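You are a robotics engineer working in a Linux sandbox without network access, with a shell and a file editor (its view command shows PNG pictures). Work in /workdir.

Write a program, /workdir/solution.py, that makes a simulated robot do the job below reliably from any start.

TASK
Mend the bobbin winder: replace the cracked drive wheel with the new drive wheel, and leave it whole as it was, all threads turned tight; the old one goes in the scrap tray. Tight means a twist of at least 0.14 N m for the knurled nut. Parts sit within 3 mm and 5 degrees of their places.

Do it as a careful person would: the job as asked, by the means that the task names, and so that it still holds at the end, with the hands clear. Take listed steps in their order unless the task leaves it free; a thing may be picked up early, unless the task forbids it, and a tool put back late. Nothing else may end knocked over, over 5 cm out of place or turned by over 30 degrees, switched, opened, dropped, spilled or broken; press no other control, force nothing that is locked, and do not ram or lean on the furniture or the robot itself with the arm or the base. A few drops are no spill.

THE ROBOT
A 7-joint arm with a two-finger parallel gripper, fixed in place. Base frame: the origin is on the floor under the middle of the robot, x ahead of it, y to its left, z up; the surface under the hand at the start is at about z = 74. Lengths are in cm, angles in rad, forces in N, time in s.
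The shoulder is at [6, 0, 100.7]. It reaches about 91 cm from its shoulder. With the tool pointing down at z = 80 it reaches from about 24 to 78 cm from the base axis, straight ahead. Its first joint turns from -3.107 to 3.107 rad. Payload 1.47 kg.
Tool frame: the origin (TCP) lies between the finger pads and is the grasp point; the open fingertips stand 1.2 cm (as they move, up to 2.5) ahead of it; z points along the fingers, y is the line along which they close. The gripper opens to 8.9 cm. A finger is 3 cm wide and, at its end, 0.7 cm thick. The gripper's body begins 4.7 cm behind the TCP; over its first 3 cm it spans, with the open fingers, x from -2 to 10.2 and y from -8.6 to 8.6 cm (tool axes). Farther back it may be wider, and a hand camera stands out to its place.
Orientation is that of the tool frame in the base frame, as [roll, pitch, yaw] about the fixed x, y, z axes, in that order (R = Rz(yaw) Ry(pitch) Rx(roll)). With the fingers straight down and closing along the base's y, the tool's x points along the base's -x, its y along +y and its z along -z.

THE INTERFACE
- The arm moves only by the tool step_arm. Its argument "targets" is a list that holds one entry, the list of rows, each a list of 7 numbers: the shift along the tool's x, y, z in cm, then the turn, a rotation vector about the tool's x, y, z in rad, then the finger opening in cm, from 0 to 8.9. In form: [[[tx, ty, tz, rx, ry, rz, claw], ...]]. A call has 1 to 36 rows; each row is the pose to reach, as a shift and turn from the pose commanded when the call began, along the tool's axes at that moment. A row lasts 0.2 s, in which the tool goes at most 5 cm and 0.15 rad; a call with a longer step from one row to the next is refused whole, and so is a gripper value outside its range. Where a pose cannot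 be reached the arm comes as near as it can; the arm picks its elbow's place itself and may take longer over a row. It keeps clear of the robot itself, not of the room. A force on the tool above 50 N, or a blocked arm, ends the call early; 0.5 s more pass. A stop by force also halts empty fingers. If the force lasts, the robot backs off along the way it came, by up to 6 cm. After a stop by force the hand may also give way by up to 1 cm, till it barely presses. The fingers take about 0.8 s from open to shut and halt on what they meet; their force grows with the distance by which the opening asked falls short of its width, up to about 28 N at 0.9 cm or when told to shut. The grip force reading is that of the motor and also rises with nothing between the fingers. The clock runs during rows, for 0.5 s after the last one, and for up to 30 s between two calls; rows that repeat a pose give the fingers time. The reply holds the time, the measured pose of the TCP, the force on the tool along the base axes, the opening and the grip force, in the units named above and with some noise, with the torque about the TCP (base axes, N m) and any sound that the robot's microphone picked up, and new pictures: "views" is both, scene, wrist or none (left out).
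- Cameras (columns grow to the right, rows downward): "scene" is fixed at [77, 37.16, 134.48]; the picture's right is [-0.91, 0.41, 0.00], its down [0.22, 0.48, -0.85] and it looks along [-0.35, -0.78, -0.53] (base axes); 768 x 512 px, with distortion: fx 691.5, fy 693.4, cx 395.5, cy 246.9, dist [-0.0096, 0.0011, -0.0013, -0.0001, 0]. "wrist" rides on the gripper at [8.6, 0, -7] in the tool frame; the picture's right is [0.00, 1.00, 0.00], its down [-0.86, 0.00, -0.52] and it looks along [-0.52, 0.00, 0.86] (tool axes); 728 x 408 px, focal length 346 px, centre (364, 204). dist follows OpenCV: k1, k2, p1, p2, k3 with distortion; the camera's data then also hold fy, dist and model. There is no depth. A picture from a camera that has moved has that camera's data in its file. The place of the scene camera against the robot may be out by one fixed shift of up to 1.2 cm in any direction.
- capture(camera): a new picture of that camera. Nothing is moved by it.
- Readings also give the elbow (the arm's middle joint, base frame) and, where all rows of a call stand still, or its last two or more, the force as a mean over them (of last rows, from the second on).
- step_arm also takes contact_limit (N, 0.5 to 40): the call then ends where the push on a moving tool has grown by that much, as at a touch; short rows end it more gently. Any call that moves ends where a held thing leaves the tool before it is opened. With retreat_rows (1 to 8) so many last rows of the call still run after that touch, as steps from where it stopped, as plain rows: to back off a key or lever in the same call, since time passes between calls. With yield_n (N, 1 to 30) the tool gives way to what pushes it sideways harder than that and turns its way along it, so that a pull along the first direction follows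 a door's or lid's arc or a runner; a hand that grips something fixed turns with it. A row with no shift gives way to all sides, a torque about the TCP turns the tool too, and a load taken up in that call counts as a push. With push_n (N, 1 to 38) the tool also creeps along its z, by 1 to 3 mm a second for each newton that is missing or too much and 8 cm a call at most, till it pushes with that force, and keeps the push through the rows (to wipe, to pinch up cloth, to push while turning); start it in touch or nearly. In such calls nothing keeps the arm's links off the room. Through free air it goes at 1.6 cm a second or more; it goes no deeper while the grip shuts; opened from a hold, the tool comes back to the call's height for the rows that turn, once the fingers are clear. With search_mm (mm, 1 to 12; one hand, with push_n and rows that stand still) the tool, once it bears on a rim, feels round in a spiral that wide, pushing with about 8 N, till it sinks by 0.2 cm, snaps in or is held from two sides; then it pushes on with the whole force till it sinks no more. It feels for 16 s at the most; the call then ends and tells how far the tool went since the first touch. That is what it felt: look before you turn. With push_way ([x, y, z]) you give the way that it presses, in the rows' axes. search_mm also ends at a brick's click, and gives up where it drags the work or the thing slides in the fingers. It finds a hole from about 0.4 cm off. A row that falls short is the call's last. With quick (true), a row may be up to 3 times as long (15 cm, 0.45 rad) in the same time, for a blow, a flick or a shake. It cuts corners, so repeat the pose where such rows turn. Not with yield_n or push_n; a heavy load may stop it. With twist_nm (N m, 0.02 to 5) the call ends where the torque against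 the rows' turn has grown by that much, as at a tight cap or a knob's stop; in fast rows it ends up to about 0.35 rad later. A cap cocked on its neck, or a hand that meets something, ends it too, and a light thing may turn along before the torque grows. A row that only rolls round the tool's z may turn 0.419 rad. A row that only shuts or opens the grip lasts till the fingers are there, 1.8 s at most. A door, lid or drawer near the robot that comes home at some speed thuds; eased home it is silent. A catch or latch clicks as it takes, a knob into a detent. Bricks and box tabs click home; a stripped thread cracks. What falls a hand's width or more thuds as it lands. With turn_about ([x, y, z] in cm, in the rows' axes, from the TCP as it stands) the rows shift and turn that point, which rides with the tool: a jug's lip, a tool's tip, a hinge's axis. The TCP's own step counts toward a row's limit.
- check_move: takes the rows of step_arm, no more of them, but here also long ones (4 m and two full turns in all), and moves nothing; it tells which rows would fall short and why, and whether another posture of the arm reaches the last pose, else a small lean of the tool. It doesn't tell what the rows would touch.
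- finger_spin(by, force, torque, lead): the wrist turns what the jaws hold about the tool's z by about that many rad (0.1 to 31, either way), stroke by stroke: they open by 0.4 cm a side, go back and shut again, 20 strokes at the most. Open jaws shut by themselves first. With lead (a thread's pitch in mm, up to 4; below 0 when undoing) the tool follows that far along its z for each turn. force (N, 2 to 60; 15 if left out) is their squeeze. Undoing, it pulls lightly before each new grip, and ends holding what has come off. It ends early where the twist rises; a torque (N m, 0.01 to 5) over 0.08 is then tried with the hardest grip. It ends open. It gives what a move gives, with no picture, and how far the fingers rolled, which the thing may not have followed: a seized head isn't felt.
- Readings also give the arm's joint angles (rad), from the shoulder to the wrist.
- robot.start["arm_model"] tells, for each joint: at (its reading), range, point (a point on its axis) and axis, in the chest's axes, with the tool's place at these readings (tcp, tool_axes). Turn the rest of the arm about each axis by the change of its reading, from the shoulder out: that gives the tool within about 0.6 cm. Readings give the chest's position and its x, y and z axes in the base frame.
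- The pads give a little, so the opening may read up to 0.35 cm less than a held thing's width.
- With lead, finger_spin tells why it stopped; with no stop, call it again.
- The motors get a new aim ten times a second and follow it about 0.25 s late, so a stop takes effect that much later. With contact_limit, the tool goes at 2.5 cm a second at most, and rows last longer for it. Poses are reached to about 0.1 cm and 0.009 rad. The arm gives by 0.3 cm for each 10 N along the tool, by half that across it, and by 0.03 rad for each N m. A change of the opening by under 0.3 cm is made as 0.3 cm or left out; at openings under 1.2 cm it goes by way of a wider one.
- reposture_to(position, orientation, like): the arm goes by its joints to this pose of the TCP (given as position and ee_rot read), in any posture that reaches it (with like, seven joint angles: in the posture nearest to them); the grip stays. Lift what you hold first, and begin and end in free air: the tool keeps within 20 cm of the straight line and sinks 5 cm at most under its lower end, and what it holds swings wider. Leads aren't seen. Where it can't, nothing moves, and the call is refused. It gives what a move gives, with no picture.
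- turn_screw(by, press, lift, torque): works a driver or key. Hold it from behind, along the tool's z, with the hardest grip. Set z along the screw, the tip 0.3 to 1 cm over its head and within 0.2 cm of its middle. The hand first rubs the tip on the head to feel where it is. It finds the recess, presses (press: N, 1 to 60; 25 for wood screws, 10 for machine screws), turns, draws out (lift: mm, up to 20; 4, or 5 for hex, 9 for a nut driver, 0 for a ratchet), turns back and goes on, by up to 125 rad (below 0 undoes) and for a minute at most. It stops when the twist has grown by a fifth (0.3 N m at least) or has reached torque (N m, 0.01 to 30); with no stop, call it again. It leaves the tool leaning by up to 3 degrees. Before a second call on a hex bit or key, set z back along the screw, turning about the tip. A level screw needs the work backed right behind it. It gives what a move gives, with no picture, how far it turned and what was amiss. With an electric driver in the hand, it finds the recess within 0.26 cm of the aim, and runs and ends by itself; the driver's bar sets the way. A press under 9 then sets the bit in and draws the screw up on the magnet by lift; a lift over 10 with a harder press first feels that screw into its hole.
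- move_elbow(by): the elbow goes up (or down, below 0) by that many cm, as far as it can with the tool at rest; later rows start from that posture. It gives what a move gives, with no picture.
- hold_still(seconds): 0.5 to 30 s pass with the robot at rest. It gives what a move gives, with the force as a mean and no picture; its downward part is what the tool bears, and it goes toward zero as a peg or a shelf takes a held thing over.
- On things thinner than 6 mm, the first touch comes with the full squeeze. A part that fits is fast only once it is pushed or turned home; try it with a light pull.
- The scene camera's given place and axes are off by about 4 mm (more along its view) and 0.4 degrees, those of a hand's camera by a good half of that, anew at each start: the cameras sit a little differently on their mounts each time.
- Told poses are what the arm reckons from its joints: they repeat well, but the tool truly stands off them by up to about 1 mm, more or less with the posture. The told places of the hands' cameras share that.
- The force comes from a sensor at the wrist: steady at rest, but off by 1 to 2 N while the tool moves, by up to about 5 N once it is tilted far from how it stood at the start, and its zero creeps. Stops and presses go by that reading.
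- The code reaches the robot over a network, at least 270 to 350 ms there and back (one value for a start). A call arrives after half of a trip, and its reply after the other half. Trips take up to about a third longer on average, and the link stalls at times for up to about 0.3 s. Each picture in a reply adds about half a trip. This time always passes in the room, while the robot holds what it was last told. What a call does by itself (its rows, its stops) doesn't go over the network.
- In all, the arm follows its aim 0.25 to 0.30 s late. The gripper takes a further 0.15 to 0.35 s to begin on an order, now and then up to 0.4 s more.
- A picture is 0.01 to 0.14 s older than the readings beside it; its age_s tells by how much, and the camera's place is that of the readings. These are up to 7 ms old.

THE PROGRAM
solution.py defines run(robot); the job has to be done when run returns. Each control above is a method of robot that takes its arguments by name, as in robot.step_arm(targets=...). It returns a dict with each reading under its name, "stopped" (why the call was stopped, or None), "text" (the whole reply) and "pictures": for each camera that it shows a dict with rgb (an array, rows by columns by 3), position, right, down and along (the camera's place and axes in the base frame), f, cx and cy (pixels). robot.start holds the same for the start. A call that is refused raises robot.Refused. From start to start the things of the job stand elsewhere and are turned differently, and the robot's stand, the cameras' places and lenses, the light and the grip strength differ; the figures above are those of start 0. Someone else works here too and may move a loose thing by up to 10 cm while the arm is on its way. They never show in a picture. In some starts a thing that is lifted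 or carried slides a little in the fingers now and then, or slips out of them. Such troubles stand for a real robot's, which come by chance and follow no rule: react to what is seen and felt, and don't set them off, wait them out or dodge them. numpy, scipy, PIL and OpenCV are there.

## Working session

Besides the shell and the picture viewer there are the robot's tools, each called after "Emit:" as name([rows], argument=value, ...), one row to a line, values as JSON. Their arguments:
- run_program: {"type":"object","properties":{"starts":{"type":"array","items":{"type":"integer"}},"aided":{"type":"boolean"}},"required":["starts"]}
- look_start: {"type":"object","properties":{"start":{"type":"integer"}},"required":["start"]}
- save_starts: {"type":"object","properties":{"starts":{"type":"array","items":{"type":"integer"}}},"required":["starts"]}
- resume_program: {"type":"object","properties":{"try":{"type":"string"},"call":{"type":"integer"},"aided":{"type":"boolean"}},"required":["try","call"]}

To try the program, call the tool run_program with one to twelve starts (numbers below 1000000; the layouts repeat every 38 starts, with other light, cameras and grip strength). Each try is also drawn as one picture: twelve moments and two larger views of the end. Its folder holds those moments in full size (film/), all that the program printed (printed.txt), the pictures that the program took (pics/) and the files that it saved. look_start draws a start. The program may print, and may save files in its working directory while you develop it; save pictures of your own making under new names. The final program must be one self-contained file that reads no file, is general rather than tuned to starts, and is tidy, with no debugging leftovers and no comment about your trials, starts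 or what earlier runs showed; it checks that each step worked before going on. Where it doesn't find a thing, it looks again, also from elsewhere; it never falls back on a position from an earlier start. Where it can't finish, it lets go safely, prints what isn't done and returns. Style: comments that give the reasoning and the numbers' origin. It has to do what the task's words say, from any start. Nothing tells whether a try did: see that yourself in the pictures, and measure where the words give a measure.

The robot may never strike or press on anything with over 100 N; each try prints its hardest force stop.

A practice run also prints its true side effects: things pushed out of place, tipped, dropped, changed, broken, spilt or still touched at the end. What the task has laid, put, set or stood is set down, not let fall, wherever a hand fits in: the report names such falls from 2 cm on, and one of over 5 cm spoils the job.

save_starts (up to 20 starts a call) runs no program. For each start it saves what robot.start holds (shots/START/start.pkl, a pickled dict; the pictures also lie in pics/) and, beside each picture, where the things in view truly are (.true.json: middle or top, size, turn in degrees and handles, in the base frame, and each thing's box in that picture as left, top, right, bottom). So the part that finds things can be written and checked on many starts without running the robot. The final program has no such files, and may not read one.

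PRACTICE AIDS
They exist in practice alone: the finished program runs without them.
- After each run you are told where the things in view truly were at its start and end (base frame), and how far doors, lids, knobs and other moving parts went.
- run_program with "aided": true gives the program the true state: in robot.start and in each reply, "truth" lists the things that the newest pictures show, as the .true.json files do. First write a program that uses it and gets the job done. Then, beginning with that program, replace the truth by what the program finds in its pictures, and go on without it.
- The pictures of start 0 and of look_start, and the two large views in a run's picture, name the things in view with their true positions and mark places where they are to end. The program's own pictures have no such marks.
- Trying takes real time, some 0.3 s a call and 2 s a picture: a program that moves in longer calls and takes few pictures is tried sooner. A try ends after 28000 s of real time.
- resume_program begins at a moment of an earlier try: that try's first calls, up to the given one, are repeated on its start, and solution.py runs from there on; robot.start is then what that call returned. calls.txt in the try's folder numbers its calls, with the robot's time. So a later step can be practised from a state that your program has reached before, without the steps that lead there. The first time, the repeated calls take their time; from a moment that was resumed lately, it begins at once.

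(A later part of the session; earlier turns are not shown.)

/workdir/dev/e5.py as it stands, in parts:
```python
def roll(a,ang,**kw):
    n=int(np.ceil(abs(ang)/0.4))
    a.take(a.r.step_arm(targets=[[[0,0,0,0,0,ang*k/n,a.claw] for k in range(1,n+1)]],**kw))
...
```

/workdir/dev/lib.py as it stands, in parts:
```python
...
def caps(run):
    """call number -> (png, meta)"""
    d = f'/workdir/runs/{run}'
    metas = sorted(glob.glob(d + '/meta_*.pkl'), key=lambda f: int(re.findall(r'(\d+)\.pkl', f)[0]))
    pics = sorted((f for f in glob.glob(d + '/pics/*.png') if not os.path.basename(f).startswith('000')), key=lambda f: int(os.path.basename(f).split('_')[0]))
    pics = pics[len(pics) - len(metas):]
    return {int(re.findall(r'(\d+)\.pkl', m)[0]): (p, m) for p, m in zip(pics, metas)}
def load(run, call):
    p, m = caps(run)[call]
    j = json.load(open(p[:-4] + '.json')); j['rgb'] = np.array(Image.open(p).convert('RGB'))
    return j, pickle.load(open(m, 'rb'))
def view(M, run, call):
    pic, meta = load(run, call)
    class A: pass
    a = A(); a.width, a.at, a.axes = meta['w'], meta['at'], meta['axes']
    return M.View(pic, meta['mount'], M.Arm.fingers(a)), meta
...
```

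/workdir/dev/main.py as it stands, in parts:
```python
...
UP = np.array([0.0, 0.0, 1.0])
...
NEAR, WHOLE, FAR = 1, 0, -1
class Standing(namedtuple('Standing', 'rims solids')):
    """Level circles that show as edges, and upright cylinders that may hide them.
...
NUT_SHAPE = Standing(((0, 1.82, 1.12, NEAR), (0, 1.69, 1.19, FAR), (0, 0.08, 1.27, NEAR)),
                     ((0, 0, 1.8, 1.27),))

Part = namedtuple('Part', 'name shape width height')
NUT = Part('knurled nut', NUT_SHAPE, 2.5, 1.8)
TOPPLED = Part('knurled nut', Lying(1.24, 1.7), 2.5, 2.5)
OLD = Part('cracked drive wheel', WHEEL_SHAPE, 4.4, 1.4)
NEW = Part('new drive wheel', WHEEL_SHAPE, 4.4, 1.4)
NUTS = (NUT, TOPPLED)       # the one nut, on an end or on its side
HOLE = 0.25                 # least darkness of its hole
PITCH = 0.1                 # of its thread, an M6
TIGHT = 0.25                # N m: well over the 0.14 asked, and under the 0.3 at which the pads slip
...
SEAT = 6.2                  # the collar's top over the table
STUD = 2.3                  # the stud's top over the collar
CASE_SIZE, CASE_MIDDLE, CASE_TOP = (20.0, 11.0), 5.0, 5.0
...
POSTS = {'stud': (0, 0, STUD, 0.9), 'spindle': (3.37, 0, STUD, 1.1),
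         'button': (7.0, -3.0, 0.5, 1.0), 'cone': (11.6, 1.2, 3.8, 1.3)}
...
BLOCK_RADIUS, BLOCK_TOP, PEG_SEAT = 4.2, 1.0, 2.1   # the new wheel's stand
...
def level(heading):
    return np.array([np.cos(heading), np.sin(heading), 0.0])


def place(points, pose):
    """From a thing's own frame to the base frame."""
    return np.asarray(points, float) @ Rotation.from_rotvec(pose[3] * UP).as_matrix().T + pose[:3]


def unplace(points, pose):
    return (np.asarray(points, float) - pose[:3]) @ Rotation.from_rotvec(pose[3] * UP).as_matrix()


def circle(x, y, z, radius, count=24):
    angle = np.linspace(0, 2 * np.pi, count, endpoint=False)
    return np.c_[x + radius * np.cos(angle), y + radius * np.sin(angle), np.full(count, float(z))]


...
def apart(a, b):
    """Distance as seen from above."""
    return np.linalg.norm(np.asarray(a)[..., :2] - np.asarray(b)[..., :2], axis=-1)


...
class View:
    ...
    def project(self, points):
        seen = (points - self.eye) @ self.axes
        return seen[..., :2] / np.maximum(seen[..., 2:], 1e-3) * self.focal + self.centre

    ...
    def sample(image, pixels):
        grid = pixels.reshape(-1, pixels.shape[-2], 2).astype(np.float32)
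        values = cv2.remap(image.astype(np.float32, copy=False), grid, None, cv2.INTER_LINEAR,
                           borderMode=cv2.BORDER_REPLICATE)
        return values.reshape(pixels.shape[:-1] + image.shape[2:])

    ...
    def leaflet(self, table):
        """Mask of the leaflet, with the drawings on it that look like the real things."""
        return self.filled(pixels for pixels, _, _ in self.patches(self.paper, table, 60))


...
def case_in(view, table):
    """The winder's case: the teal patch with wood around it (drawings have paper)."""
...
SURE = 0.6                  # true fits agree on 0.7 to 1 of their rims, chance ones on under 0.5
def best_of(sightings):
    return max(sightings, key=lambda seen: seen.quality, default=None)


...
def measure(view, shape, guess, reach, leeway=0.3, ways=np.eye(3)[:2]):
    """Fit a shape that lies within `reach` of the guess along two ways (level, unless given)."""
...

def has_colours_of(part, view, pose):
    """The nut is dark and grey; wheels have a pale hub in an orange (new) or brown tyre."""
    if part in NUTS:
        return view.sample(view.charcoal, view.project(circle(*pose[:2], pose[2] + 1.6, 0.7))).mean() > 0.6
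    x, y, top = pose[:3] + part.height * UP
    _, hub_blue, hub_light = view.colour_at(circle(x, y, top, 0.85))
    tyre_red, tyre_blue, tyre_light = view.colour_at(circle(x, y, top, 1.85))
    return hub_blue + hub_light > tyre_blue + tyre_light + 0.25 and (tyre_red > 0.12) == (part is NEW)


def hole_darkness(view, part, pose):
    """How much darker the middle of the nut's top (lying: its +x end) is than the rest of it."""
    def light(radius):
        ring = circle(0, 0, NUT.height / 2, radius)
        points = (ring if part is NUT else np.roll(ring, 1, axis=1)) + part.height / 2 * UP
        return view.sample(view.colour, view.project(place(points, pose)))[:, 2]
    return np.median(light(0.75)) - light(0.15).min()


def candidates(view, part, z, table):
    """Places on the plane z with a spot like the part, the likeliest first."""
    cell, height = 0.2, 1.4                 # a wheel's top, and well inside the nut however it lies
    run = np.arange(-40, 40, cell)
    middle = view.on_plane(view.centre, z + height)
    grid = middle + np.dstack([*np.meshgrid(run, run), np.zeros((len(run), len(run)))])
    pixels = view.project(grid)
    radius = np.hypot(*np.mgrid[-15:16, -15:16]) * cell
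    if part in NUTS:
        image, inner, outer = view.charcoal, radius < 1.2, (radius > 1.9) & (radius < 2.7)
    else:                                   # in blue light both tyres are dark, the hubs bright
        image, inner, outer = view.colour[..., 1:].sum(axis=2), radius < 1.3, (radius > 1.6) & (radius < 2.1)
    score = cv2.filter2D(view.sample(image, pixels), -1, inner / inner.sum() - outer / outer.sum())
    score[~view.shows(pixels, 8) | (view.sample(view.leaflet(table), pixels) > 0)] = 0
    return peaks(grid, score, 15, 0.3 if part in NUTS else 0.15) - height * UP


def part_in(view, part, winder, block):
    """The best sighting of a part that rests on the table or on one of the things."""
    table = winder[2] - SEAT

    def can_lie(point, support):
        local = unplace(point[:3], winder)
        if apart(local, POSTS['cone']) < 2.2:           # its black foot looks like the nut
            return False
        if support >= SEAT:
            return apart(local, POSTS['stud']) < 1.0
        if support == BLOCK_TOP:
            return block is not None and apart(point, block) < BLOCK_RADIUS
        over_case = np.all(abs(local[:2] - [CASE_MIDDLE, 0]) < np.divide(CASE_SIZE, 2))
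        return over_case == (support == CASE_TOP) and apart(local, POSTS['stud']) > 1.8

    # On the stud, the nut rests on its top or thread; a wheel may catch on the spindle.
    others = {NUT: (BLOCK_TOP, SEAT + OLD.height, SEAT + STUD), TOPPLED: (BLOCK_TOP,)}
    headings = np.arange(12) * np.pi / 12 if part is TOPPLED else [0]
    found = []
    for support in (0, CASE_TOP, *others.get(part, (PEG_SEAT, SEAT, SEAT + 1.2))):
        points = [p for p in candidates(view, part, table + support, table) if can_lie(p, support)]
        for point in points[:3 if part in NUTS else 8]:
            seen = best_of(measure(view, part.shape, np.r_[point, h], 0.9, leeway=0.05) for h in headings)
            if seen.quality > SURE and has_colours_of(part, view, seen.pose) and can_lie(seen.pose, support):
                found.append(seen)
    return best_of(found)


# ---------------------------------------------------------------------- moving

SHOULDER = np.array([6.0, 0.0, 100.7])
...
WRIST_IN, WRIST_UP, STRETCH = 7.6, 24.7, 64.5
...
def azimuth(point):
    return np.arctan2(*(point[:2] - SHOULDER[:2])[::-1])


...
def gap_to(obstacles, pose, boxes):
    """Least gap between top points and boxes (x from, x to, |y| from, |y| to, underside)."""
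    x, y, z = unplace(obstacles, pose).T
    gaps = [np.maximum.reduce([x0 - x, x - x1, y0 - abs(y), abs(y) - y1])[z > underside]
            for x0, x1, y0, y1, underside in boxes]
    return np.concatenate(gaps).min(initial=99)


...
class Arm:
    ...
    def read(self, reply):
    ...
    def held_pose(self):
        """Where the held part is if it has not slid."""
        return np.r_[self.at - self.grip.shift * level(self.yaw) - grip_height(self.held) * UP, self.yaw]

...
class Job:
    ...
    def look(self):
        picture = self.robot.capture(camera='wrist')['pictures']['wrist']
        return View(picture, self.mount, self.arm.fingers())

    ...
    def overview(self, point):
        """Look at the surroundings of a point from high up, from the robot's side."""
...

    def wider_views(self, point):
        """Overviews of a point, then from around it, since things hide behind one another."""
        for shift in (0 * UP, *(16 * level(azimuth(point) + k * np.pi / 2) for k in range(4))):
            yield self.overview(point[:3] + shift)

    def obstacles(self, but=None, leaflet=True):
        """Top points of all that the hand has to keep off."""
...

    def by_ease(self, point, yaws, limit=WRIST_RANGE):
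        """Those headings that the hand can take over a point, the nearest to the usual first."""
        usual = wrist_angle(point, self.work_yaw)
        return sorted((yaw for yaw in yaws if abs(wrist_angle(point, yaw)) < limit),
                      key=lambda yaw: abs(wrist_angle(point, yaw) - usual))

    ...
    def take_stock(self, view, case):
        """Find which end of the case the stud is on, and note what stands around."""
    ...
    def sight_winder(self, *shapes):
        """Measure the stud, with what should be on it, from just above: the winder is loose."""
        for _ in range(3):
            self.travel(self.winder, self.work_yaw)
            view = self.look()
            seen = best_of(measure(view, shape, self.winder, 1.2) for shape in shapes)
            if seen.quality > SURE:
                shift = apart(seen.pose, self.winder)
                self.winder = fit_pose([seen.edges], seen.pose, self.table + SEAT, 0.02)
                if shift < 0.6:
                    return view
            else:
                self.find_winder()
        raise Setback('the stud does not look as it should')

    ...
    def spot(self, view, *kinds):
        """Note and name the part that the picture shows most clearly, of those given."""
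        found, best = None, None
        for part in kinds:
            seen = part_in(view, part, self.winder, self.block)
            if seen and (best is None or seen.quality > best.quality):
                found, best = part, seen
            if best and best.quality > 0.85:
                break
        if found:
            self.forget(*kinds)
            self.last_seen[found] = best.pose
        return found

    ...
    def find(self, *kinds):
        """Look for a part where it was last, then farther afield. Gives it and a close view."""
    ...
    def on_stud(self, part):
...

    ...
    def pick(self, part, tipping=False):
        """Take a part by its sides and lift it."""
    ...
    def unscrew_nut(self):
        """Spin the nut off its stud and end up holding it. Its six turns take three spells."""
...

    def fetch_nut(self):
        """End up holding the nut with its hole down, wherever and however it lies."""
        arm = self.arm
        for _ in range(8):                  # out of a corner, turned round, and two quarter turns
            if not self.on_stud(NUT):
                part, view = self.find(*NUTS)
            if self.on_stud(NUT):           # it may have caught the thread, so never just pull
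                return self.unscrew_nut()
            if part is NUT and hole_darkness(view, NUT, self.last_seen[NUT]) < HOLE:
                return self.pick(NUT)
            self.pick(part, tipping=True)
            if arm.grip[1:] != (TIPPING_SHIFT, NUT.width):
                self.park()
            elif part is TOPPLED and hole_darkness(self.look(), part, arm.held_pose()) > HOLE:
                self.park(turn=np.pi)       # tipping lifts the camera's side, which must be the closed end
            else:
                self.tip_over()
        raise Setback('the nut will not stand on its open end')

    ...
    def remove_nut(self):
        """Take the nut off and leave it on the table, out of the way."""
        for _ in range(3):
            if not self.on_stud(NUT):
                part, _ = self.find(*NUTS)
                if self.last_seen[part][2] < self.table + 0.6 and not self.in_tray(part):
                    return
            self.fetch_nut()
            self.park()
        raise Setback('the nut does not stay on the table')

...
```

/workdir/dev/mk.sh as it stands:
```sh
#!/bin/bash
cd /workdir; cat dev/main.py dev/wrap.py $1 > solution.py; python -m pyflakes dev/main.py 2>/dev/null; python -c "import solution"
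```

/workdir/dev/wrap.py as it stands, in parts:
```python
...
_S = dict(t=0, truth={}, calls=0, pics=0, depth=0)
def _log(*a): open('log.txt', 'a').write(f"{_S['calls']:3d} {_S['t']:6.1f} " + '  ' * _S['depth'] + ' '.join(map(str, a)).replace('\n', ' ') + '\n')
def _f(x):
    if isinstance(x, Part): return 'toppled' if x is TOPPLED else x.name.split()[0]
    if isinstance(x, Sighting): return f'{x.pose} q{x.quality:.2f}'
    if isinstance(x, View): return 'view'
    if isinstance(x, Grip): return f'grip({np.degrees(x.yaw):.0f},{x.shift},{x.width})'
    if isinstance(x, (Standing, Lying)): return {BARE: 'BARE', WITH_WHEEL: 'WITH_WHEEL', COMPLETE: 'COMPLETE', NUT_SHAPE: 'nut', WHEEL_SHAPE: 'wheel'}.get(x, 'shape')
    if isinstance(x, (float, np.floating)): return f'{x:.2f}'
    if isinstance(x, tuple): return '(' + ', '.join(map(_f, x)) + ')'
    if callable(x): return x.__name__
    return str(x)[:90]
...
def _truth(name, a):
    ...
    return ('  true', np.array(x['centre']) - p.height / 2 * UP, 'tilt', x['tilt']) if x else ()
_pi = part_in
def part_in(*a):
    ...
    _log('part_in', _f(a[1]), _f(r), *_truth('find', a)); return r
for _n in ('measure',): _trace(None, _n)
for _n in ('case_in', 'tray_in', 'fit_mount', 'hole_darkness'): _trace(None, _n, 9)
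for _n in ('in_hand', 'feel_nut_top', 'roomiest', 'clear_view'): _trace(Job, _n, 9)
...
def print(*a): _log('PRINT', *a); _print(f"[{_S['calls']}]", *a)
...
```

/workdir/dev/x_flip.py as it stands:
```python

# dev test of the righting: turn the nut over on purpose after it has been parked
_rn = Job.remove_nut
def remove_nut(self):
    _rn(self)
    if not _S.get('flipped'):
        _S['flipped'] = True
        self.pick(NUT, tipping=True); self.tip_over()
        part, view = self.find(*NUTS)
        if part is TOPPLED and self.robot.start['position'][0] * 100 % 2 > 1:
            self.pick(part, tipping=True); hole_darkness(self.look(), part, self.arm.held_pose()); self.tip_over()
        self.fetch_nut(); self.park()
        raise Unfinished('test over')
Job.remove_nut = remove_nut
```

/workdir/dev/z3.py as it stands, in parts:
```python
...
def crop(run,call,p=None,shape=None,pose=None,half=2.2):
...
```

```bash
cd /workdir && grep -n "left the tool" runs/0*/log.txt | cut -c1-200; for r in 017_start109:66:72 017_start114:99:104 017_start117:118:126; do IFS=: read a b c <<< $r; echo $a; awk -v b=$b -v c=$c '$1>=b && $1<=c' runs/$a/joints.txt; awk -v b=$b -v c=$c 'NR>=b && NR<=c+1' runs/$a/calls.txt | cut -c1-200; done
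```

```text
runs/010_start47/log.txt:10:   !! 219.8 [] stopped in row 4: the held thing left the tool; the commanded pose is now the measured one [ 45.6 -35.7  78.8] 0.0
runs/010_start47/log.txt:11:LOST stopped in row 4: the held thing left the tool; the commanded pose is now the measured one
runs/010_start74/log.txt:10:   !! 216.0 [] stopped in row 4: the held thing left the tool; the commanded pose is now the measured one [ 42.  -32.2  80. ] 0.0
runs/010_start74/log.txt:11:LOST stopped in row 4: the held thing left the tool; the commanded pose is now the measured one
runs/014_start109/log.txt:28: 53  225.4     > step_arm [34.38, -29.64, 88.94] w 0.0 F [-0.2, -0.1, 0.1] Tz 0.02 stopped in row 6: the held thing left the tool; the commanded pose is now the measured o
runs/015_start47/log.txt:81:136  370.2       > step_arm [62.97, -24.28, 89.1] w 0.0 F [0.1, 0.4, 0.2] Tz -0.03 stopped in row 4: the held thing left the tool; the commanded pose is now the measured on
runs/017_start109/log.txt:48: 71  264.1     > step_arm [32.12, -27.71, 89.04] w 0.0 F [-0.6, -0.3, 0.2] Tz 0.01 stopped in row 7: the held thing left the tool; the commanded pose is now the measured o
runs/017_start114/log.txt:71:103  321.1       > step_arm [37.91, -19.14, 89.05] w 0.0 F [0.2, -0.1, -0.2] Tz 0.02 stopped in row 10: the held thing left the tool; the commanded pose is now the measure
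runs/017_start117/log.txt:88:125  350.7         > step_arm [43.51, -11.97, 86.59] w 0.0 F [-0.7, 0.0, 0.4] Tz 0.08 stopped in row 1: the held thing left the tool; the commanded pose is now the measure
017_start109
66 step_arm [33.93, -30.21, 76.76] yaw 225 J [-0.73  0.2  -0.09  2.46  0.04  0.48  1.5 ] elbow [13.87, -7.69, 128.32]
67 step_arm [33.92, -30.21, 76.76] yaw 225 J [-0.73  0.2  -0.09  2.47  0.04  0.48  1.5 ] elbow [13.91, -7.7, 128.39]
68 step_arm [33.94, -30.16, 79.59] yaw 225 J [-0.72  0.12 -0.1   2.46  0.02  0.56  1.52] elbow [12.2, -6.21, 129.09]
69 step_arm [33.88, -30.12, 89.07] yaw 225 J [-0.71 -0.09 -0.12  2.38 -0.02  0.86  1.55] elbow [7.51, -2.11, 130.38]
70 step_arm [32.09, -27.72, 89.03] yaw 225 J [-0.7  -0.19 -0.11  2.48 -0.03  0.85  1.57] elbow [5.3, -0.1, 130.52]
71 step_arm [32.12, -27.71, 89.04] yaw 343 J [-0.49 -0.2  -0.32  2.48 -0.08  0.85 -0.46] elbow [4.4, -1.01, 130.38]
72 step_arm [32.14, -27.7, 89.04] yaw 343 J [-0.49 -0.2  -0.32  2.48 -0.08  0.85 -0.46] elbow [4.4, -1.01, 130.38]
66 254.8 s step_arm
67 256.7 s step_arm
68 259.0 s step_arm
69 260.8 s step_arm
70 262.1 s step_arm
71 264.1 s step_arm
72 266.0 s step_arm
73 268.4 s step_arm
017_start114
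99 step_arm [37.89, -19.12, 76.73] yaw 212 J [-0.97  0.11  0.42  2.61 -0.12  0.44  2.13] elbow [12.31, -5.49, 129.3]
100 step_arm [37.9, -19.08, 79.59] yaw 212 J [-0.97  0.01  0.43  2.6  -0.02  0.53  2.06] elbow [10.71, -3.01, 129.9]
102 step_arm [37.89, -19.05, 89.09] yaw 212 J [-1.01 -0.25  0.47  2.51  0.14  0.86  1.93] elbow [6.59, 3.5, 130.29]
103 step_arm [37.91, -19.14, 89.05] yaw 35 J [-0.64 -0.22  0.1   2.51  0.02  0.85 -1.17] elbow [5.2, 1.19, 130.41]
104 step_arm [37.93, -19.13, 89.05] yaw 35 J [-0.64 -0.22  0.1   2.51  0.02  0.85 -1.17] elbow [5.2, 1.19, 130.41]
99 313.6 s step_arm
100 316.0 s step_arm
101 316.4 s capture
102 318.3 s step_arm
103 321.1 s step_arm
104 322.9 s step_arm
105 325.4 s step_arm
017_start117
118 step_arm [43.67, -15.82, 76.73] yaw 223 J [-0.45  0.2   0.04  2.47 -0.02  0.47  2.  ] elbow [15.9, -4.5, 128.39]
119 step_arm [43.72, -15.84, 79.6] yaw 223 J [-0.44  0.12  0.04  2.47 -0.01  0.56  2.  ] elbow [13.9, -3.49, 129.19]
121 step_arm [43.65, -15.79, 89.05] yaw 223 J [-0.44 -0.1   0.04  2.38  0.01  0.86  1.98] elbow [8.19, -0.8, 130.39]
122 step_arm [43.45, -11.98, 89.0] yaw 223 J [-0.4  -0.15  0.09  2.44  0.02  0.85  2.06] elbow [7.01, 0.11, 130.49]
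123 step_arm [43.54, -12.08, 89.04] yaw 231 J [-0.39 -0.14  0.07  2.43  0.02  0.85  1.93] elbow [7.1, -0.01, 130.4]
124 step_arm [43.55, -12.04, 89.09] yaw 231 J [-0.14  0.47  0.29  1.9  -0.77  1.78  2.69] elbow [23.8, -0.89, 124.5]
125 step_arm [43.51, -11.97, 86.59] yaw 231 J [-0.13  0.52  0.28  1.9  -0.77  1.75  2.73] elbow [25.0, -1.01, 123.63]
126 step_arm [43.52, -11.98, 86.61] yaw 231 J [-0.13  0.52  0.28  1.9  -0.77  1.75  2.73] elbow [25.0, -1.01, 123.63]
118 339.4 s step_arm
119 341.6 s step_arm
120 341.9 s capture
121 343.8 s step_arm
122 345.0 s step_arm
123 346.2 s step_arm
124 349.1 s step_arm
125 350.7 s step_arm
126 352.5 s step_arm
127 353.5 s step_arm
```

```bash
cd /workdir && cat > dev/z5.py <<'E'
import sys; sys.path.insert(0,'dev'); import lib, main as M, numpy as np, cv2
from PIL import Image
ims=[]
for c,p in ((4,None),(107,[59.44,-61.24,75]),(140,[64.57,-62.65,75]),(114,[47.7,-30.8,80])):
    v,m=lib.view(M,'017_start114',c); pic,_=lib.load('017_start114',c); im=pic['rgb'].copy()
    for k in cv2.findContours(v.leaflet(74),0,1)[0]: cv2.polylines(im,[k],True,(0,255,0),1)
    for q in ([59.44,-61.24,75],[64.57,-62.65,75]): cv2.circle(im,tuple(int(x) for x in v.project(np.array(q))),12,(255,0,0),1)
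    ims.append(im)
Image.fromarray(np.vstack([np.hstack(ims[:2]),np.hstack(ims[2:])])).save('/tmp/lf.png')
E
python dev/z5.py
```

```text
(no output)
```

View /tmp/lf.png

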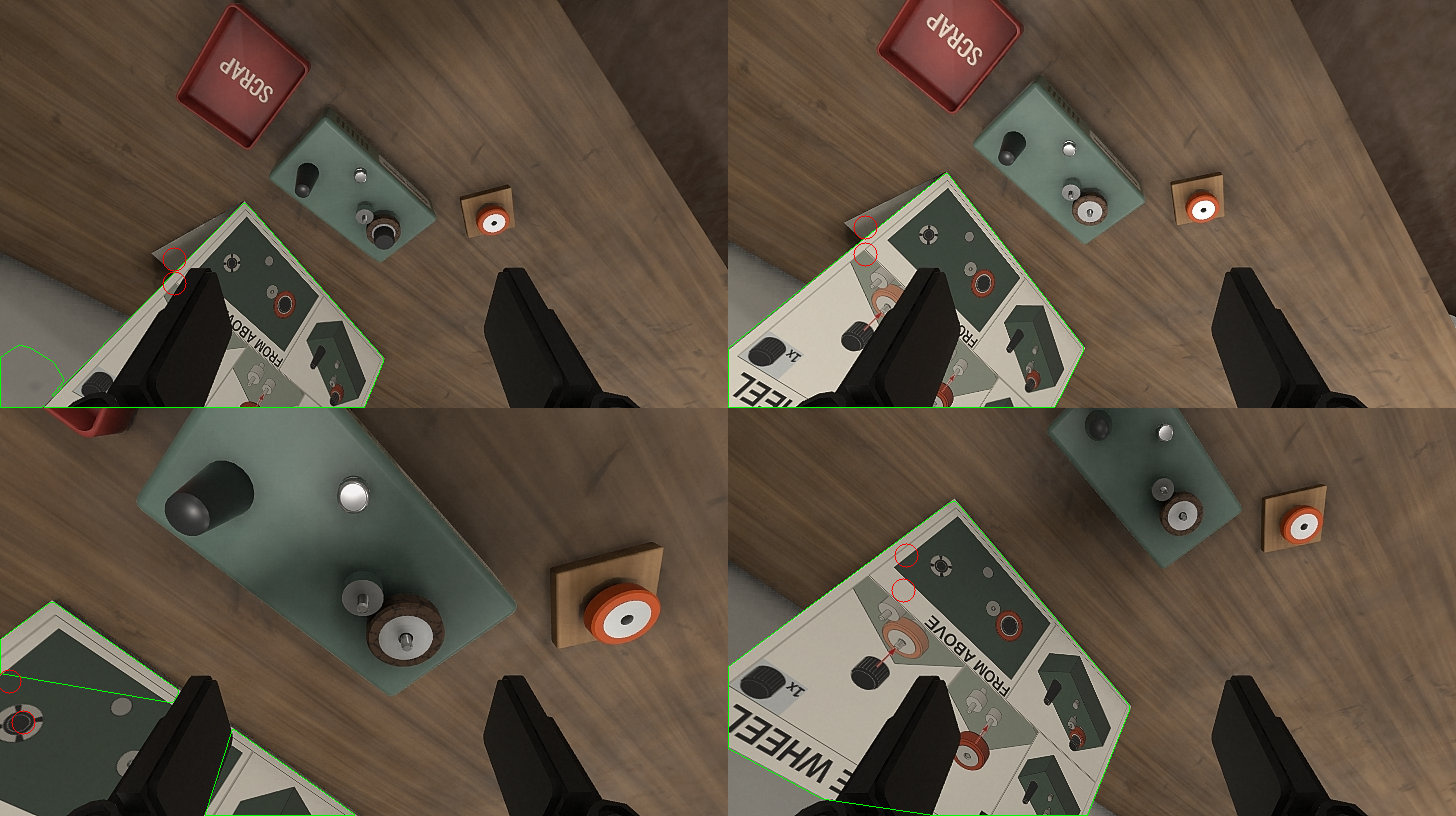

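```bash
cd /workdir && cp dev/main.py dev/main_v3.py && python - <<'E'
import re
s=open('dev/main.py').read()
def rep(a,b,n=1):
    global s
    assert s.count(a)==n,(a,s.count(a))
    s=s.replace(a,b)
rep("""                     ((0, 0, 1.8, 1.27),))

Part =""","""                     ((0, 0, 1.8, 1.27),))
UPENDED_SHAPE = Standing(((0, 1.8, 1.26, WHOLE), (0, 1.8, 0.33, WHOLE), (0, 0.2, 1.23, NEAR)),
                         NUT_SHAPE.solids)

Part =""")
rep("""TOPPLED = Part('knurled nut', Lying""","""UPENDED = Part('knurled nut', UPENDED_SHAPE, 2.5, 1.8)
TOPPLED = Part('knurled nut', Lying""")
rep("""NUTS = (NUT, TOPPLED)       # the one nut, on an end or on its side
HOLE = 0.25                 # least darkness of its hole
""","""NUTS = (NUT, UPENDED, TOPPLED)      # the one cap nut: hole down, hole up or on its side
HOLE = 0.4                  # its hole is darker than its face by 1 or more, its closed end by 0.1 at most
""")
rep("""def has_colours_of(part, view, pose):
    \"\"\"The nut is dark and grey; wheels have a pale hub in an orange (new) or brown tyre.\"\"\"
    if part in NUTS:
        return view.sample(view.charcoal, view.project(circle(*pose[:2], pose[2] + 1.6, 0.7))).mean() > 0.6
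""","""def has_colours_of(part, view, pose):
    \"\"\"The nut is dark and grey; wheels have a pale hub in an orange (new) or brown tyre.\"\"\"
    if part in NUTS:
        grey = view.sample(view.charcoal, view.project(circle(*pose[:2], pose[2] + 1.6, 0.7))).mean() > 0.6
        return grey and (part is TOPPLED or shows_hole(view, part, pose) == (part is UPENDED))
""")
old=s[s.index("def hole_darkness"):s.index("def candidates")]
s=s.replace(old,"")
rep("def has_colours_of(", '''def shows_hole(view, part, pose):
    """Whether the middle of the nut's top (lying: its +x end) is darker than the rest of it."""
    def light(radius):
        ring = circle(0, 0, NUT.height / 2, radius)
        points = (np.roll(ring, 1, axis=1) if part is TOPPLED else ring) + part.height / 2 * UP
        return view.sample(view.colour, view.project(place(points, pose)))[:, 2]
    return np.median(light(0.75)) - light(0.15).min() > HOLE


def has_colours_of(''')
old=s[s.index("def part_in("):s.index("# ---------------------------------------------------------------------- moving")]
new='''def over_case(local):
    return np.all(abs(local[..., :2] - [CASE_MIDDLE, 0]) < np.divide(CASE_SIZE, 2), axis=-1)


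def hidden_by_winder(view, point, winder):
    """Whether the camera sees the case, or one of the posts on it, where that point is."""
    line = unplace(np.linspace(point, view.eye, 150), winder)
    blocked = over_case(line) & (line[:, 2] < CASE_TOP - SEAT)
    for x, y, top, radius in POSTS.values():
        blocked |= (apart(line, [x, y]) < radius + 0.6) & (line[:, 2] < top)
    return blocked.any()


def sightings_of(part, view, winder, block):
    """The places where the picture shows a part resting on the table or on one of the things."""
    table = winder[2] - SEAT

    def can_lie(point, support):
        if support >= SEAT:
            return apart(point, winder) < 1.0
        if support == BLOCK_TOP and (block is None or apart(point, block) > BLOCK_RADIUS):
            return False
        # In shadow, the spindle and the cone look much like the nut.
        return (over_case(unplace(point[:3], winder)) == (support == CASE_TOP)
                and not hidden_by_winder(view, point[:3] + part.height * UP, winder))

    # On the stud, the nut rests on its top or thread; a wheel may catch on the spindle.
    supports = [0, CASE_TOP] + ([BLOCK_TOP] if part in NUTS else [PEG_SEAT, SEAT, SEAT + 1.2])
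    if part is NUT:
        supports += [SEAT + OLD.height, SEAT + STUD]
    headings = np.arange(12) * np.pi / 12 if part is TOPPLED else [0]
    for support in supports:
        points = [p for p in candidates(view, part, table + support, table) if can_lie(p, support)]
        for point in points[:3 if part in NUTS else 8]:
            seen = best_of(measure(view, part.shape, np.r_[point, h], 0.9, leeway=0.05) for h in headings)
            if seen.quality > SURE and has_colours_of(part, view, seen.pose) and can_lie(seen.pose, support):
                yield seen


'''
s=s.replace(old,new)
rep("""            seen = part_in(view, part, self.winder, self.block)
""","""            seen = best_of(seen for seen in sightings_of(part, view, self.winder, self.block)
                           if self.accessible(seen.pose))
""")
rep("""    def by_ease(self""","""    def accessible(self, point):
        \"\"\"Whether a point is in reach, and neither on the leaflet nor behind it.\"\"\"
        lane = [(-0.7, 0.7, 0, 0.7, 0), (-40, -3, 0, 8.6, 0)]      # the spot, and the hand's way there
        return (apart(point, SHOULDER) < STRETCH + WRIST_IN
                and gap_to(self.leaflet, np.r_[point[:3], azimuth(point)], lane) > 0)

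    def by_ease(self""")
rep("""    def wider_views(self, point):
        \"\"\"Overviews of a point, then from around it, since things hide behind one another.\"\"\"
        for shift in (0 * UP, *(16 * level(azimuth(point) + k * np.pi / 2) for k in range(4))):
            yield self.overview(point[:3] + shift)
""","""    def wider_views(self, point):
        \"\"\"Overviews of a point, then all round the winder: things roll, and hide behind one another.\"\"\"
        yield self.overview(point)
        for turn in (np.pi, np.pi / 2, -np.pi / 2, 0):
            yield self.overview(self.winder[:3] + 18 * level(azimuth(self.winder) + turn))
""")
rep("""            if not self.on_stud(NUT):
                part, view = self.find(*NUTS)
            if self.on_stud(NUT):           # it may have caught the thread, so never just pull
                return self.unscrew_nut()
            if part is NUT and hole_darkness(view, NUT, self.last_seen[NUT]) < HOLE:
                return self.pick(NUT)
""","""            part = NUT if self.on_stud(NUT) else self.find(*NUTS)
            if self.on_stud(NUT):           # it may have caught the thread, so never just pull
                return self.unscrew_nut()
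            if part is NUT:
                return self.pick(NUT)
""")
rep("elif part is TOPPLED and hole_darkness(self.look(), part, arm.held_pose()) > HOLE:","elif part is TOPPLED and shows_hole(self.look(), part, arm.held_pose()):")
rep("""        \"\"\"Look for a part where it was last, then farther afield. Gives it and a close view.\"\"\"""","""        \"\"\"Look for a part where it was last, then farther afield, and make sure from close by.\"\"\"""")
rep("""            view = self.look()
            part = self.spot(view, *kinds)
            if part:
                return part, view
""","""            part = self.spot(self.look(), *kinds)
            if part:
                return part
""")
rep("part, _ = self.find(*NUTS)","part = self.find(*NUTS)")
open('dev/main.py','w').write(s)

w=open('dev/wrap.py').read()
w=w.replace("return 'toppled' if x is TOPPLED else","return 'toppled' if x is TOPPLED else 'upended' if x is UPENDED else")
a=w.index("_pi = part_in"); b=w.index("for _n in ('measure',)")
w=w[:a]+'''_pi = sightings_of
def sightings_of(*a):
    _S['quiet'] = True
    try: r = list(_pi(*a))
    finally: _S['quiet'] = False
    _log('sightings', _f(a[0]), *[_f(x) + ('' if _S['job'].accessible(x.pose) else ' INACCESSIBLE') for x in r], *_truth('find', (0, a[0]))); return r
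'''+w[b:]
w=w.replace(", 'hole_darkness')",")")
open('dev/wrap.py','w').write(w)
x=open('dev/x_flip.py').read()
x=x.replace("part, view = self.find(*NUTS)","part = self.find(*NUTS)").replace("hole_darkness(self.look(), part, self.arm.held_pose()); ","")
open('dev/x_flip.py','w').write(x)
E
cat > dev/t5.py <<'E'
# every captured wrist picture with no held part: all sightings of all parts against the truth
import sys; sys.path.insert(0,'dev'); import lib, main as M, numpy as np, glob, os, pickle
from multiprocessing import Pool
np.set_printoptions(precision=1,suppress=True)
NAME={M.NUT:'nut',M.UPENDED:'upended',M.TOPPLED:'toppled',M.OLD:'old',M.NEW:'new'}
def one(run):
    out=[]; C=lib.caps(run); job=M.Job.__new__(M.Job); job.tray=None; job.table=74.; job.block=None
    v,m=lib.view(M,run,4); case=M.case_in(v,74.); 
    if case is None or not job.take_stock(v,case): return [run+' no stock']
    job.block=np.array(m['truth']['peg block']['centre']) if 'peg block' in m['truth'] else None
    L=m['truth'].get('leaflet'); 
    if L: out.append(f"{run} leaflet pts {len(job.leaflet)} nearest to stud {M.apart(job.leaflet,job.winder).min():.1f} frac on robot side {np.mean(M.unplace(job.leaflet,job.winder)[:,1]<5):.2f}")
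    for c in C:
        v,m=lib.view(M,run,c)
        if m['cam']!='wrist' or m['w']<8 or m['winder'] is None: continue
        for part in NAME:
            t=m['truth'].get(part.name)
            for s in M.sightings_of(part,v,m['winder'],job.block):
                d=M.apart(s.pose,t['centre']) if t else 99
                kind=part if part not in M.NUTS or not t else (M.NUT if t['tilt']<30 else M.UPENDED if t['tilt']>150 else M.TOPPLED)
                ok=d<1.0 and kind is part; acc=job.accessible(s.pose)
                out.append(f"{'ok ' if ok else 'BAD'} {'acc' if acc else 'INACC'} {run}:{c} {NAME[part]} {s.pose} q{s.quality:.2f} d{d:.1f} tilt {t and t['tilt']}")
    return out
if __name__=='__main__':
    runs=[os.path.basename(d) for p in sys.argv[1:] for d in sorted(glob.glob('runs/'+p))]
    with Pool(2) as P:
        for o in P.imap(one,runs): print('\n'.join(o),flush=True)
E
time OMP_NUM_THREADS=1 timeout 560 python dev/t5.py '017*' > /tmp/t5.txt; grep -c "^ok  acc" /tmp/t5.txt; grep -v "^ok  acc" /tmp/t5.txt | cut -c1-150; grep "^ok  acc" /tmp/t5.txt | grep -E "upended|toppled" | cut -c1-120
```

```text
142
BAD acc 017_start109:75 toppled [ 33.3 -19.6  74.    1.2] q0.79 d0.3 tilt 180
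BAD acc 017_start109:80 toppled [ 33.3 -19.5  74.    0.1] q0.64 d0.3 tilt 180
BAD acc 017_start109:83 toppled [ 33.3 -19.6  74.    1.8] q0.68 d0.3 tilt 180
BAD acc 017_start109:109 toppled [ 33.5 -19.6  74.1   2.1] q0.80 d0.4 tilt 180
BAD acc 017_start109:135 toppled [ 33.3 -19.6  74.1   1.9] q0.68 d0.3 tilt 180
BAD acc 017_start109:140 toppled [ 33.4 -19.4  74.1   0.5] q0.66 d0.2 tilt 180
BAD acc 017_start109:144 toppled [ 33.2 -19.3  74.1   1.5] q0.61 d0.0 tilt 180
BAD acc 017_start109:225 toppled [ 33.1 -27.6  74.1   1. ] q0.62 d0.4 tilt 0
BAD INACC 017_start114:107 toppled [ 59.4 -61.2  74.1   0.6] q0.79 d45.6 tilt 180
BAD acc 017_start114:119 toppled [ 20.9 -37.3  74.1  -0.1] q0.75 d0.2 tilt 180
BAD acc 017_start114:136 toppled [ 20.9 -37.3  74.1   0.3] q0.80 d0.2 tilt 180
BAD INACC 017_start114:140 nut [ 64.2 -62.8  74.1  -0. ] q0.60 d50.5 tilt 180
BAD INACC 017_start114:140 toppled [ 64.6 -62.7  74.1   2.2] q0.76 d50.7 tilt 180
017_start116 leaflet pts 2921 nearest to stud 10.1 frac on robot side 0.00
BAD INACC 017_start116:8 toppled [ 63.1 -46.8  74.    2.9] q0.82 d17.5 tilt 0
BAD INACC 017_start116:11 toppled [ 63.  -46.7  74.3   2.8] q0.84 d17.4 tilt 0
BAD acc 017_start116:57 toppled [ 23.3 -17.7  74.1   0.7] q0.62 d18.7 tilt 0
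BAD acc 017_start116:68 toppled [ 46.7 -22.8  74.1   0.5] q0.87 d0.2 tilt 0
BAD INACC 017_start116:71 nut [ 63.5 -46.4  74.1   0. ] q0.61 d28.9 tilt 0
BAD acc 017_start116:71 toppled [ 47.  -22.9  73.9   1.7] q0.79 d0.1 tilt 0
BAD INACC 017_start116:71 toppled [ 62.7 -46.3  74.    2.9] q0.91 d28.3 tilt 0
BAD acc 017_start116:93 toppled [ 46.9 -22.9  74.1   1.1] q0.98 d0.1 tilt 0
BAD INACC 017_start116:125 nut [ 63.4 -46.4  74.2   0. ] q0.61 d28.8 tilt 0
BAD acc 017_start116:125 toppled [ 47.  -22.9  74.    1.7] q0.80 d0.2 tilt 0
BAD acc 017_start116:125 toppled [ 47.  -22.9  73.9   1.7] q0.78 d0.1 tilt 0
BAD INACC 017_start116:125 toppled [ 62.7 -46.4  73.9   2.9] q0.86 d28.4 tilt 0
017_start117 leaflet pts 2901 nearest to stud 19.8 frac on robot side 0.00
BAD acc 017_start117:139 nut [43.3 -9.8 74.1 -0. ] q0.81 d0.4 tilt 90
BAD acc 017_start117:192 nut [43.3 -9.8 74.1 -0. ] q0.81 d0.4 tilt 90
ok  acc 017_start109:75 upended [ 33.4 -19.5  74.   -0. ] q0.96 d0.3 tilt 180
ok  acc 017_start109:80 upended [ 33.3 -19.4  74.   -0. ] q0.97 d0.1 tilt 180
ok  acc 017_start109:83 upended [ 33.2 -19.4  73.9   0. ] q0.92 d0.1 tilt 180
ok  acc 017_start109:109 upended [ 33.3 -19.4  74.   -0. ] q0.93 d0.2 tilt 180
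ok  acc 017_start109:135 upended [ 33.2 -19.4  74.    0.1] q0.94 d0.1 tilt 180
ok  acc 017_start109:138 upended [ 33.3 -19.4  74.1  -0. ] q0.96 d0.1 tilt 180
ok  acc 017_start109:140 upended [ 33.3 -19.4  74.1   0. ] q0.88 d0.2 tilt 180
ok  acc 017_start109:144 upended [ 33.3 -19.4  74.1  -0. ] q0.96 d0.1 tilt 180
ok  acc 017_start109:169 toppled [ 32.9 -27.9  73.7   0.3] q0.99 d0.2 tilt 90
ok  acc 017_start109:200 toppled [ 34.3 -30.3  74.    0.8] q0.89 d0.1 tilt 90
ok  acc 017_start114:87 toppled [ 38.5 -18.7  74.1   0.6] q0.91 d0.1 tilt 90
ok  acc 017_start114:90 toppled [ 38.5 -18.7  74.1   0.6] q0.89 d0.1 tilt 90
ok  acc 017_start114:119 upended [ 20.9 -37.3  74.2  -0. ] q0.95 d0.2 tilt 180
ok  acc 017_start114:136 upended [ 20.8 -37.3  74.1  -0. ] q0.96 d0.2 tilt 180
ok  acc 017_start117:83 toppled [ 43.2 -12.2  74.    0.9] q0.96 d0.1 tilt 90
ok  acc 017_start117:86 toppled [ 43.2 -12.2  74.1   0.9] q0.84 d0.1 tilt 90
ok  acc 017_start117:109 toppled [ 44.2 -15.4  74.    0.8] q0.89 d0.1 tilt 90
ok  acc 017_start117:131 toppled [ 43.4 -10.2  74.    1.6] q1.00 d0.3 tilt 90
ok  acc 017_start117:136 toppled [ 43.3 -10.1  74.    1.6] q0.88 d0.2 tilt 90
ok  acc 017_start117:139 toppled [43.3 -9.4 73.4  1.6] q1.00 d0.7 tilt 90
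ok  acc 017_start117:167 toppled [43.1 -9.8 73.5  1.6] q0.96 d0.3 tilt 90
ok  acc 017_start117:192 toppled [43.3 -9.3 73.3  1.6] q1.00 d0.8 tilt 90
ok  acc 017_start117:195 toppled [ 43.2 -10.1  74.1   1.6] q0.86 d0.1 tilt 90
ok  acc 017_start117:219 toppled [ 44.3 -15.3  74.    0.8] q0.86 d0.2 tilt 90
real	1m46.973s
user	3m11.738s
sys	0m0.646s
```

```bash
cd /workdir && sed -n 30,75p runs/017_start116/log.txt | cut -c1-170; python - <<'E'
import sys; sys.path.insert(0,'dev'); from z3 import *
ims=[crop('017_start116',c) for c in (68,71,93,125)]+[crop('017_start116',57,[23.3,-17.7,75]),crop('017_start117',139),crop('017_start117',131),crop('017_start117',86)]
Image.fromarray(np.vstack([np.hstack(ims[k:k+4]) for k in (0,4)])).save('/tmp/up.png')
E
```

```text
 40  197.0       > finger_spin [53.42, -32.09, 85.11] w 3.8 F [-0.1, -0.3, -0.1] Tz 0.0  fingers rolled: -17.628
 44  213.9       > finger_spin [53.39, -32.17, 85.66] w 2.49 F [0.0, -0.2, -0.5] Tz 0.0 it has come off its thread and is still held fingers rolled: -5.061
 46  217.6   park
 46  217.6     roomiest = grip(225,0,2.5)
 49  224.5     set_down 74.07
 51  233.2       > step_arm [40.52, -25.04, 76.89] w 2.49 F [0.3, 0.0, 0.1] Tz 0.0 stopped in row 12: touch by as much as was asked; the commanded pose now lies on the r
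 53  236.9   find knurled toppled
 53  236.9     clear_view = 3.93
 57  241.3     part_in knurled [ 40.54 -24.99  74.12   0.  ] q0.99   true [ 40.5 -25.1  74. ] tilt 0
 57  241.3   find = (knurled, view)   true [ 40.5 -25.1  74. ] tilt 0
 57  241.3   pick knurled
 57  241.3     roomiest = grip(225,0.7,2.5)
 57  241.3     clear_view = 3.93
 57  241.3     locate knurled 3.93 3.70
 61  246.4       measure nut = [ 40.52 -25.    74.12   0.  ] q0.99
 63  251.5       measure nut = [ 40.72 -25.2   74.12   0.  ] q0.00
 63  251.5   PRINT Setback: the knurled nut is not where it was.
 63  251.5   free_hand
 64  253.7   find knurled toppled
 64  253.7     clear_view = 3.93
 68  257.9     part_in knurled [ 46.97 -22.66  74.09  -0.  ] q0.95   true [ 46.9 -22.8  74. ] tilt 0
 68  257.9   find = (knurled, view)   true [ 46.9 -22.8  74. ] tilt 0
 68  257.9 retry scrap_old_wheel
 68  257.9   find cracked
 68  257.9     clear_view = 3.93
 71  261.8     part_in cracked [ 53.46 -32.08  80.29   0.  ] q0.94   true [ 53.4 -32.1  80.2] tilt 0
 71  261.8   find = (cracked, view)   true [ 53.4 -32.1  80.2] tilt 0
 71  261.8   pick cracked
 71  261.8     roomiest = grip(225,0,4.4)
 71  261.8     clear_view = 3.93
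 71  261.8     locate cracked 3.93 5.60
 75  267.6       measure wheel = [ 53.4  -32.07  80.28  -0.  ] q0.93
 77  270.4       measure wheel = [ 53.41 -32.11  80.29  -0.  ] q0.92
 81  278.9   hover_over_tray
 81  278.9     roomiest = grip(225,0,4.4)
 84  283.4     tray_in = ([ 35.3  -53.16  74.07   2.25], True)
 85  285.1   set_down 74.47
 87  294.7     > step_arm [35.42, -53.26, 77.13] w 4.41 F [-0.1, 0.3, 0.5] Tz 0.0 stopped in row 12: touch by as much as was asked; the commanded pose now lies on the r
 89  298.1   find cracked
 89  298.1     clear_view = 3.93
 93  302.1     part_in cracked [ 35.42 -53.19  74.61   0.  ] q0.91   true [ 35.4 -53.3  74.4] tilt 0
 93  302.1   find = (cracked, view)   true [ 35.4 -53.3  74.4] tilt 0
 93  302.1 retry fit_new_wheel
 93  302.1   find new
 93  302.1     clear_view = 3.93
 96  308.3     part_in new [ 51.69 -18.08  76.27   0.  ] q0.97   true [ 51.7 -18.2  76.1] tilt 0
```

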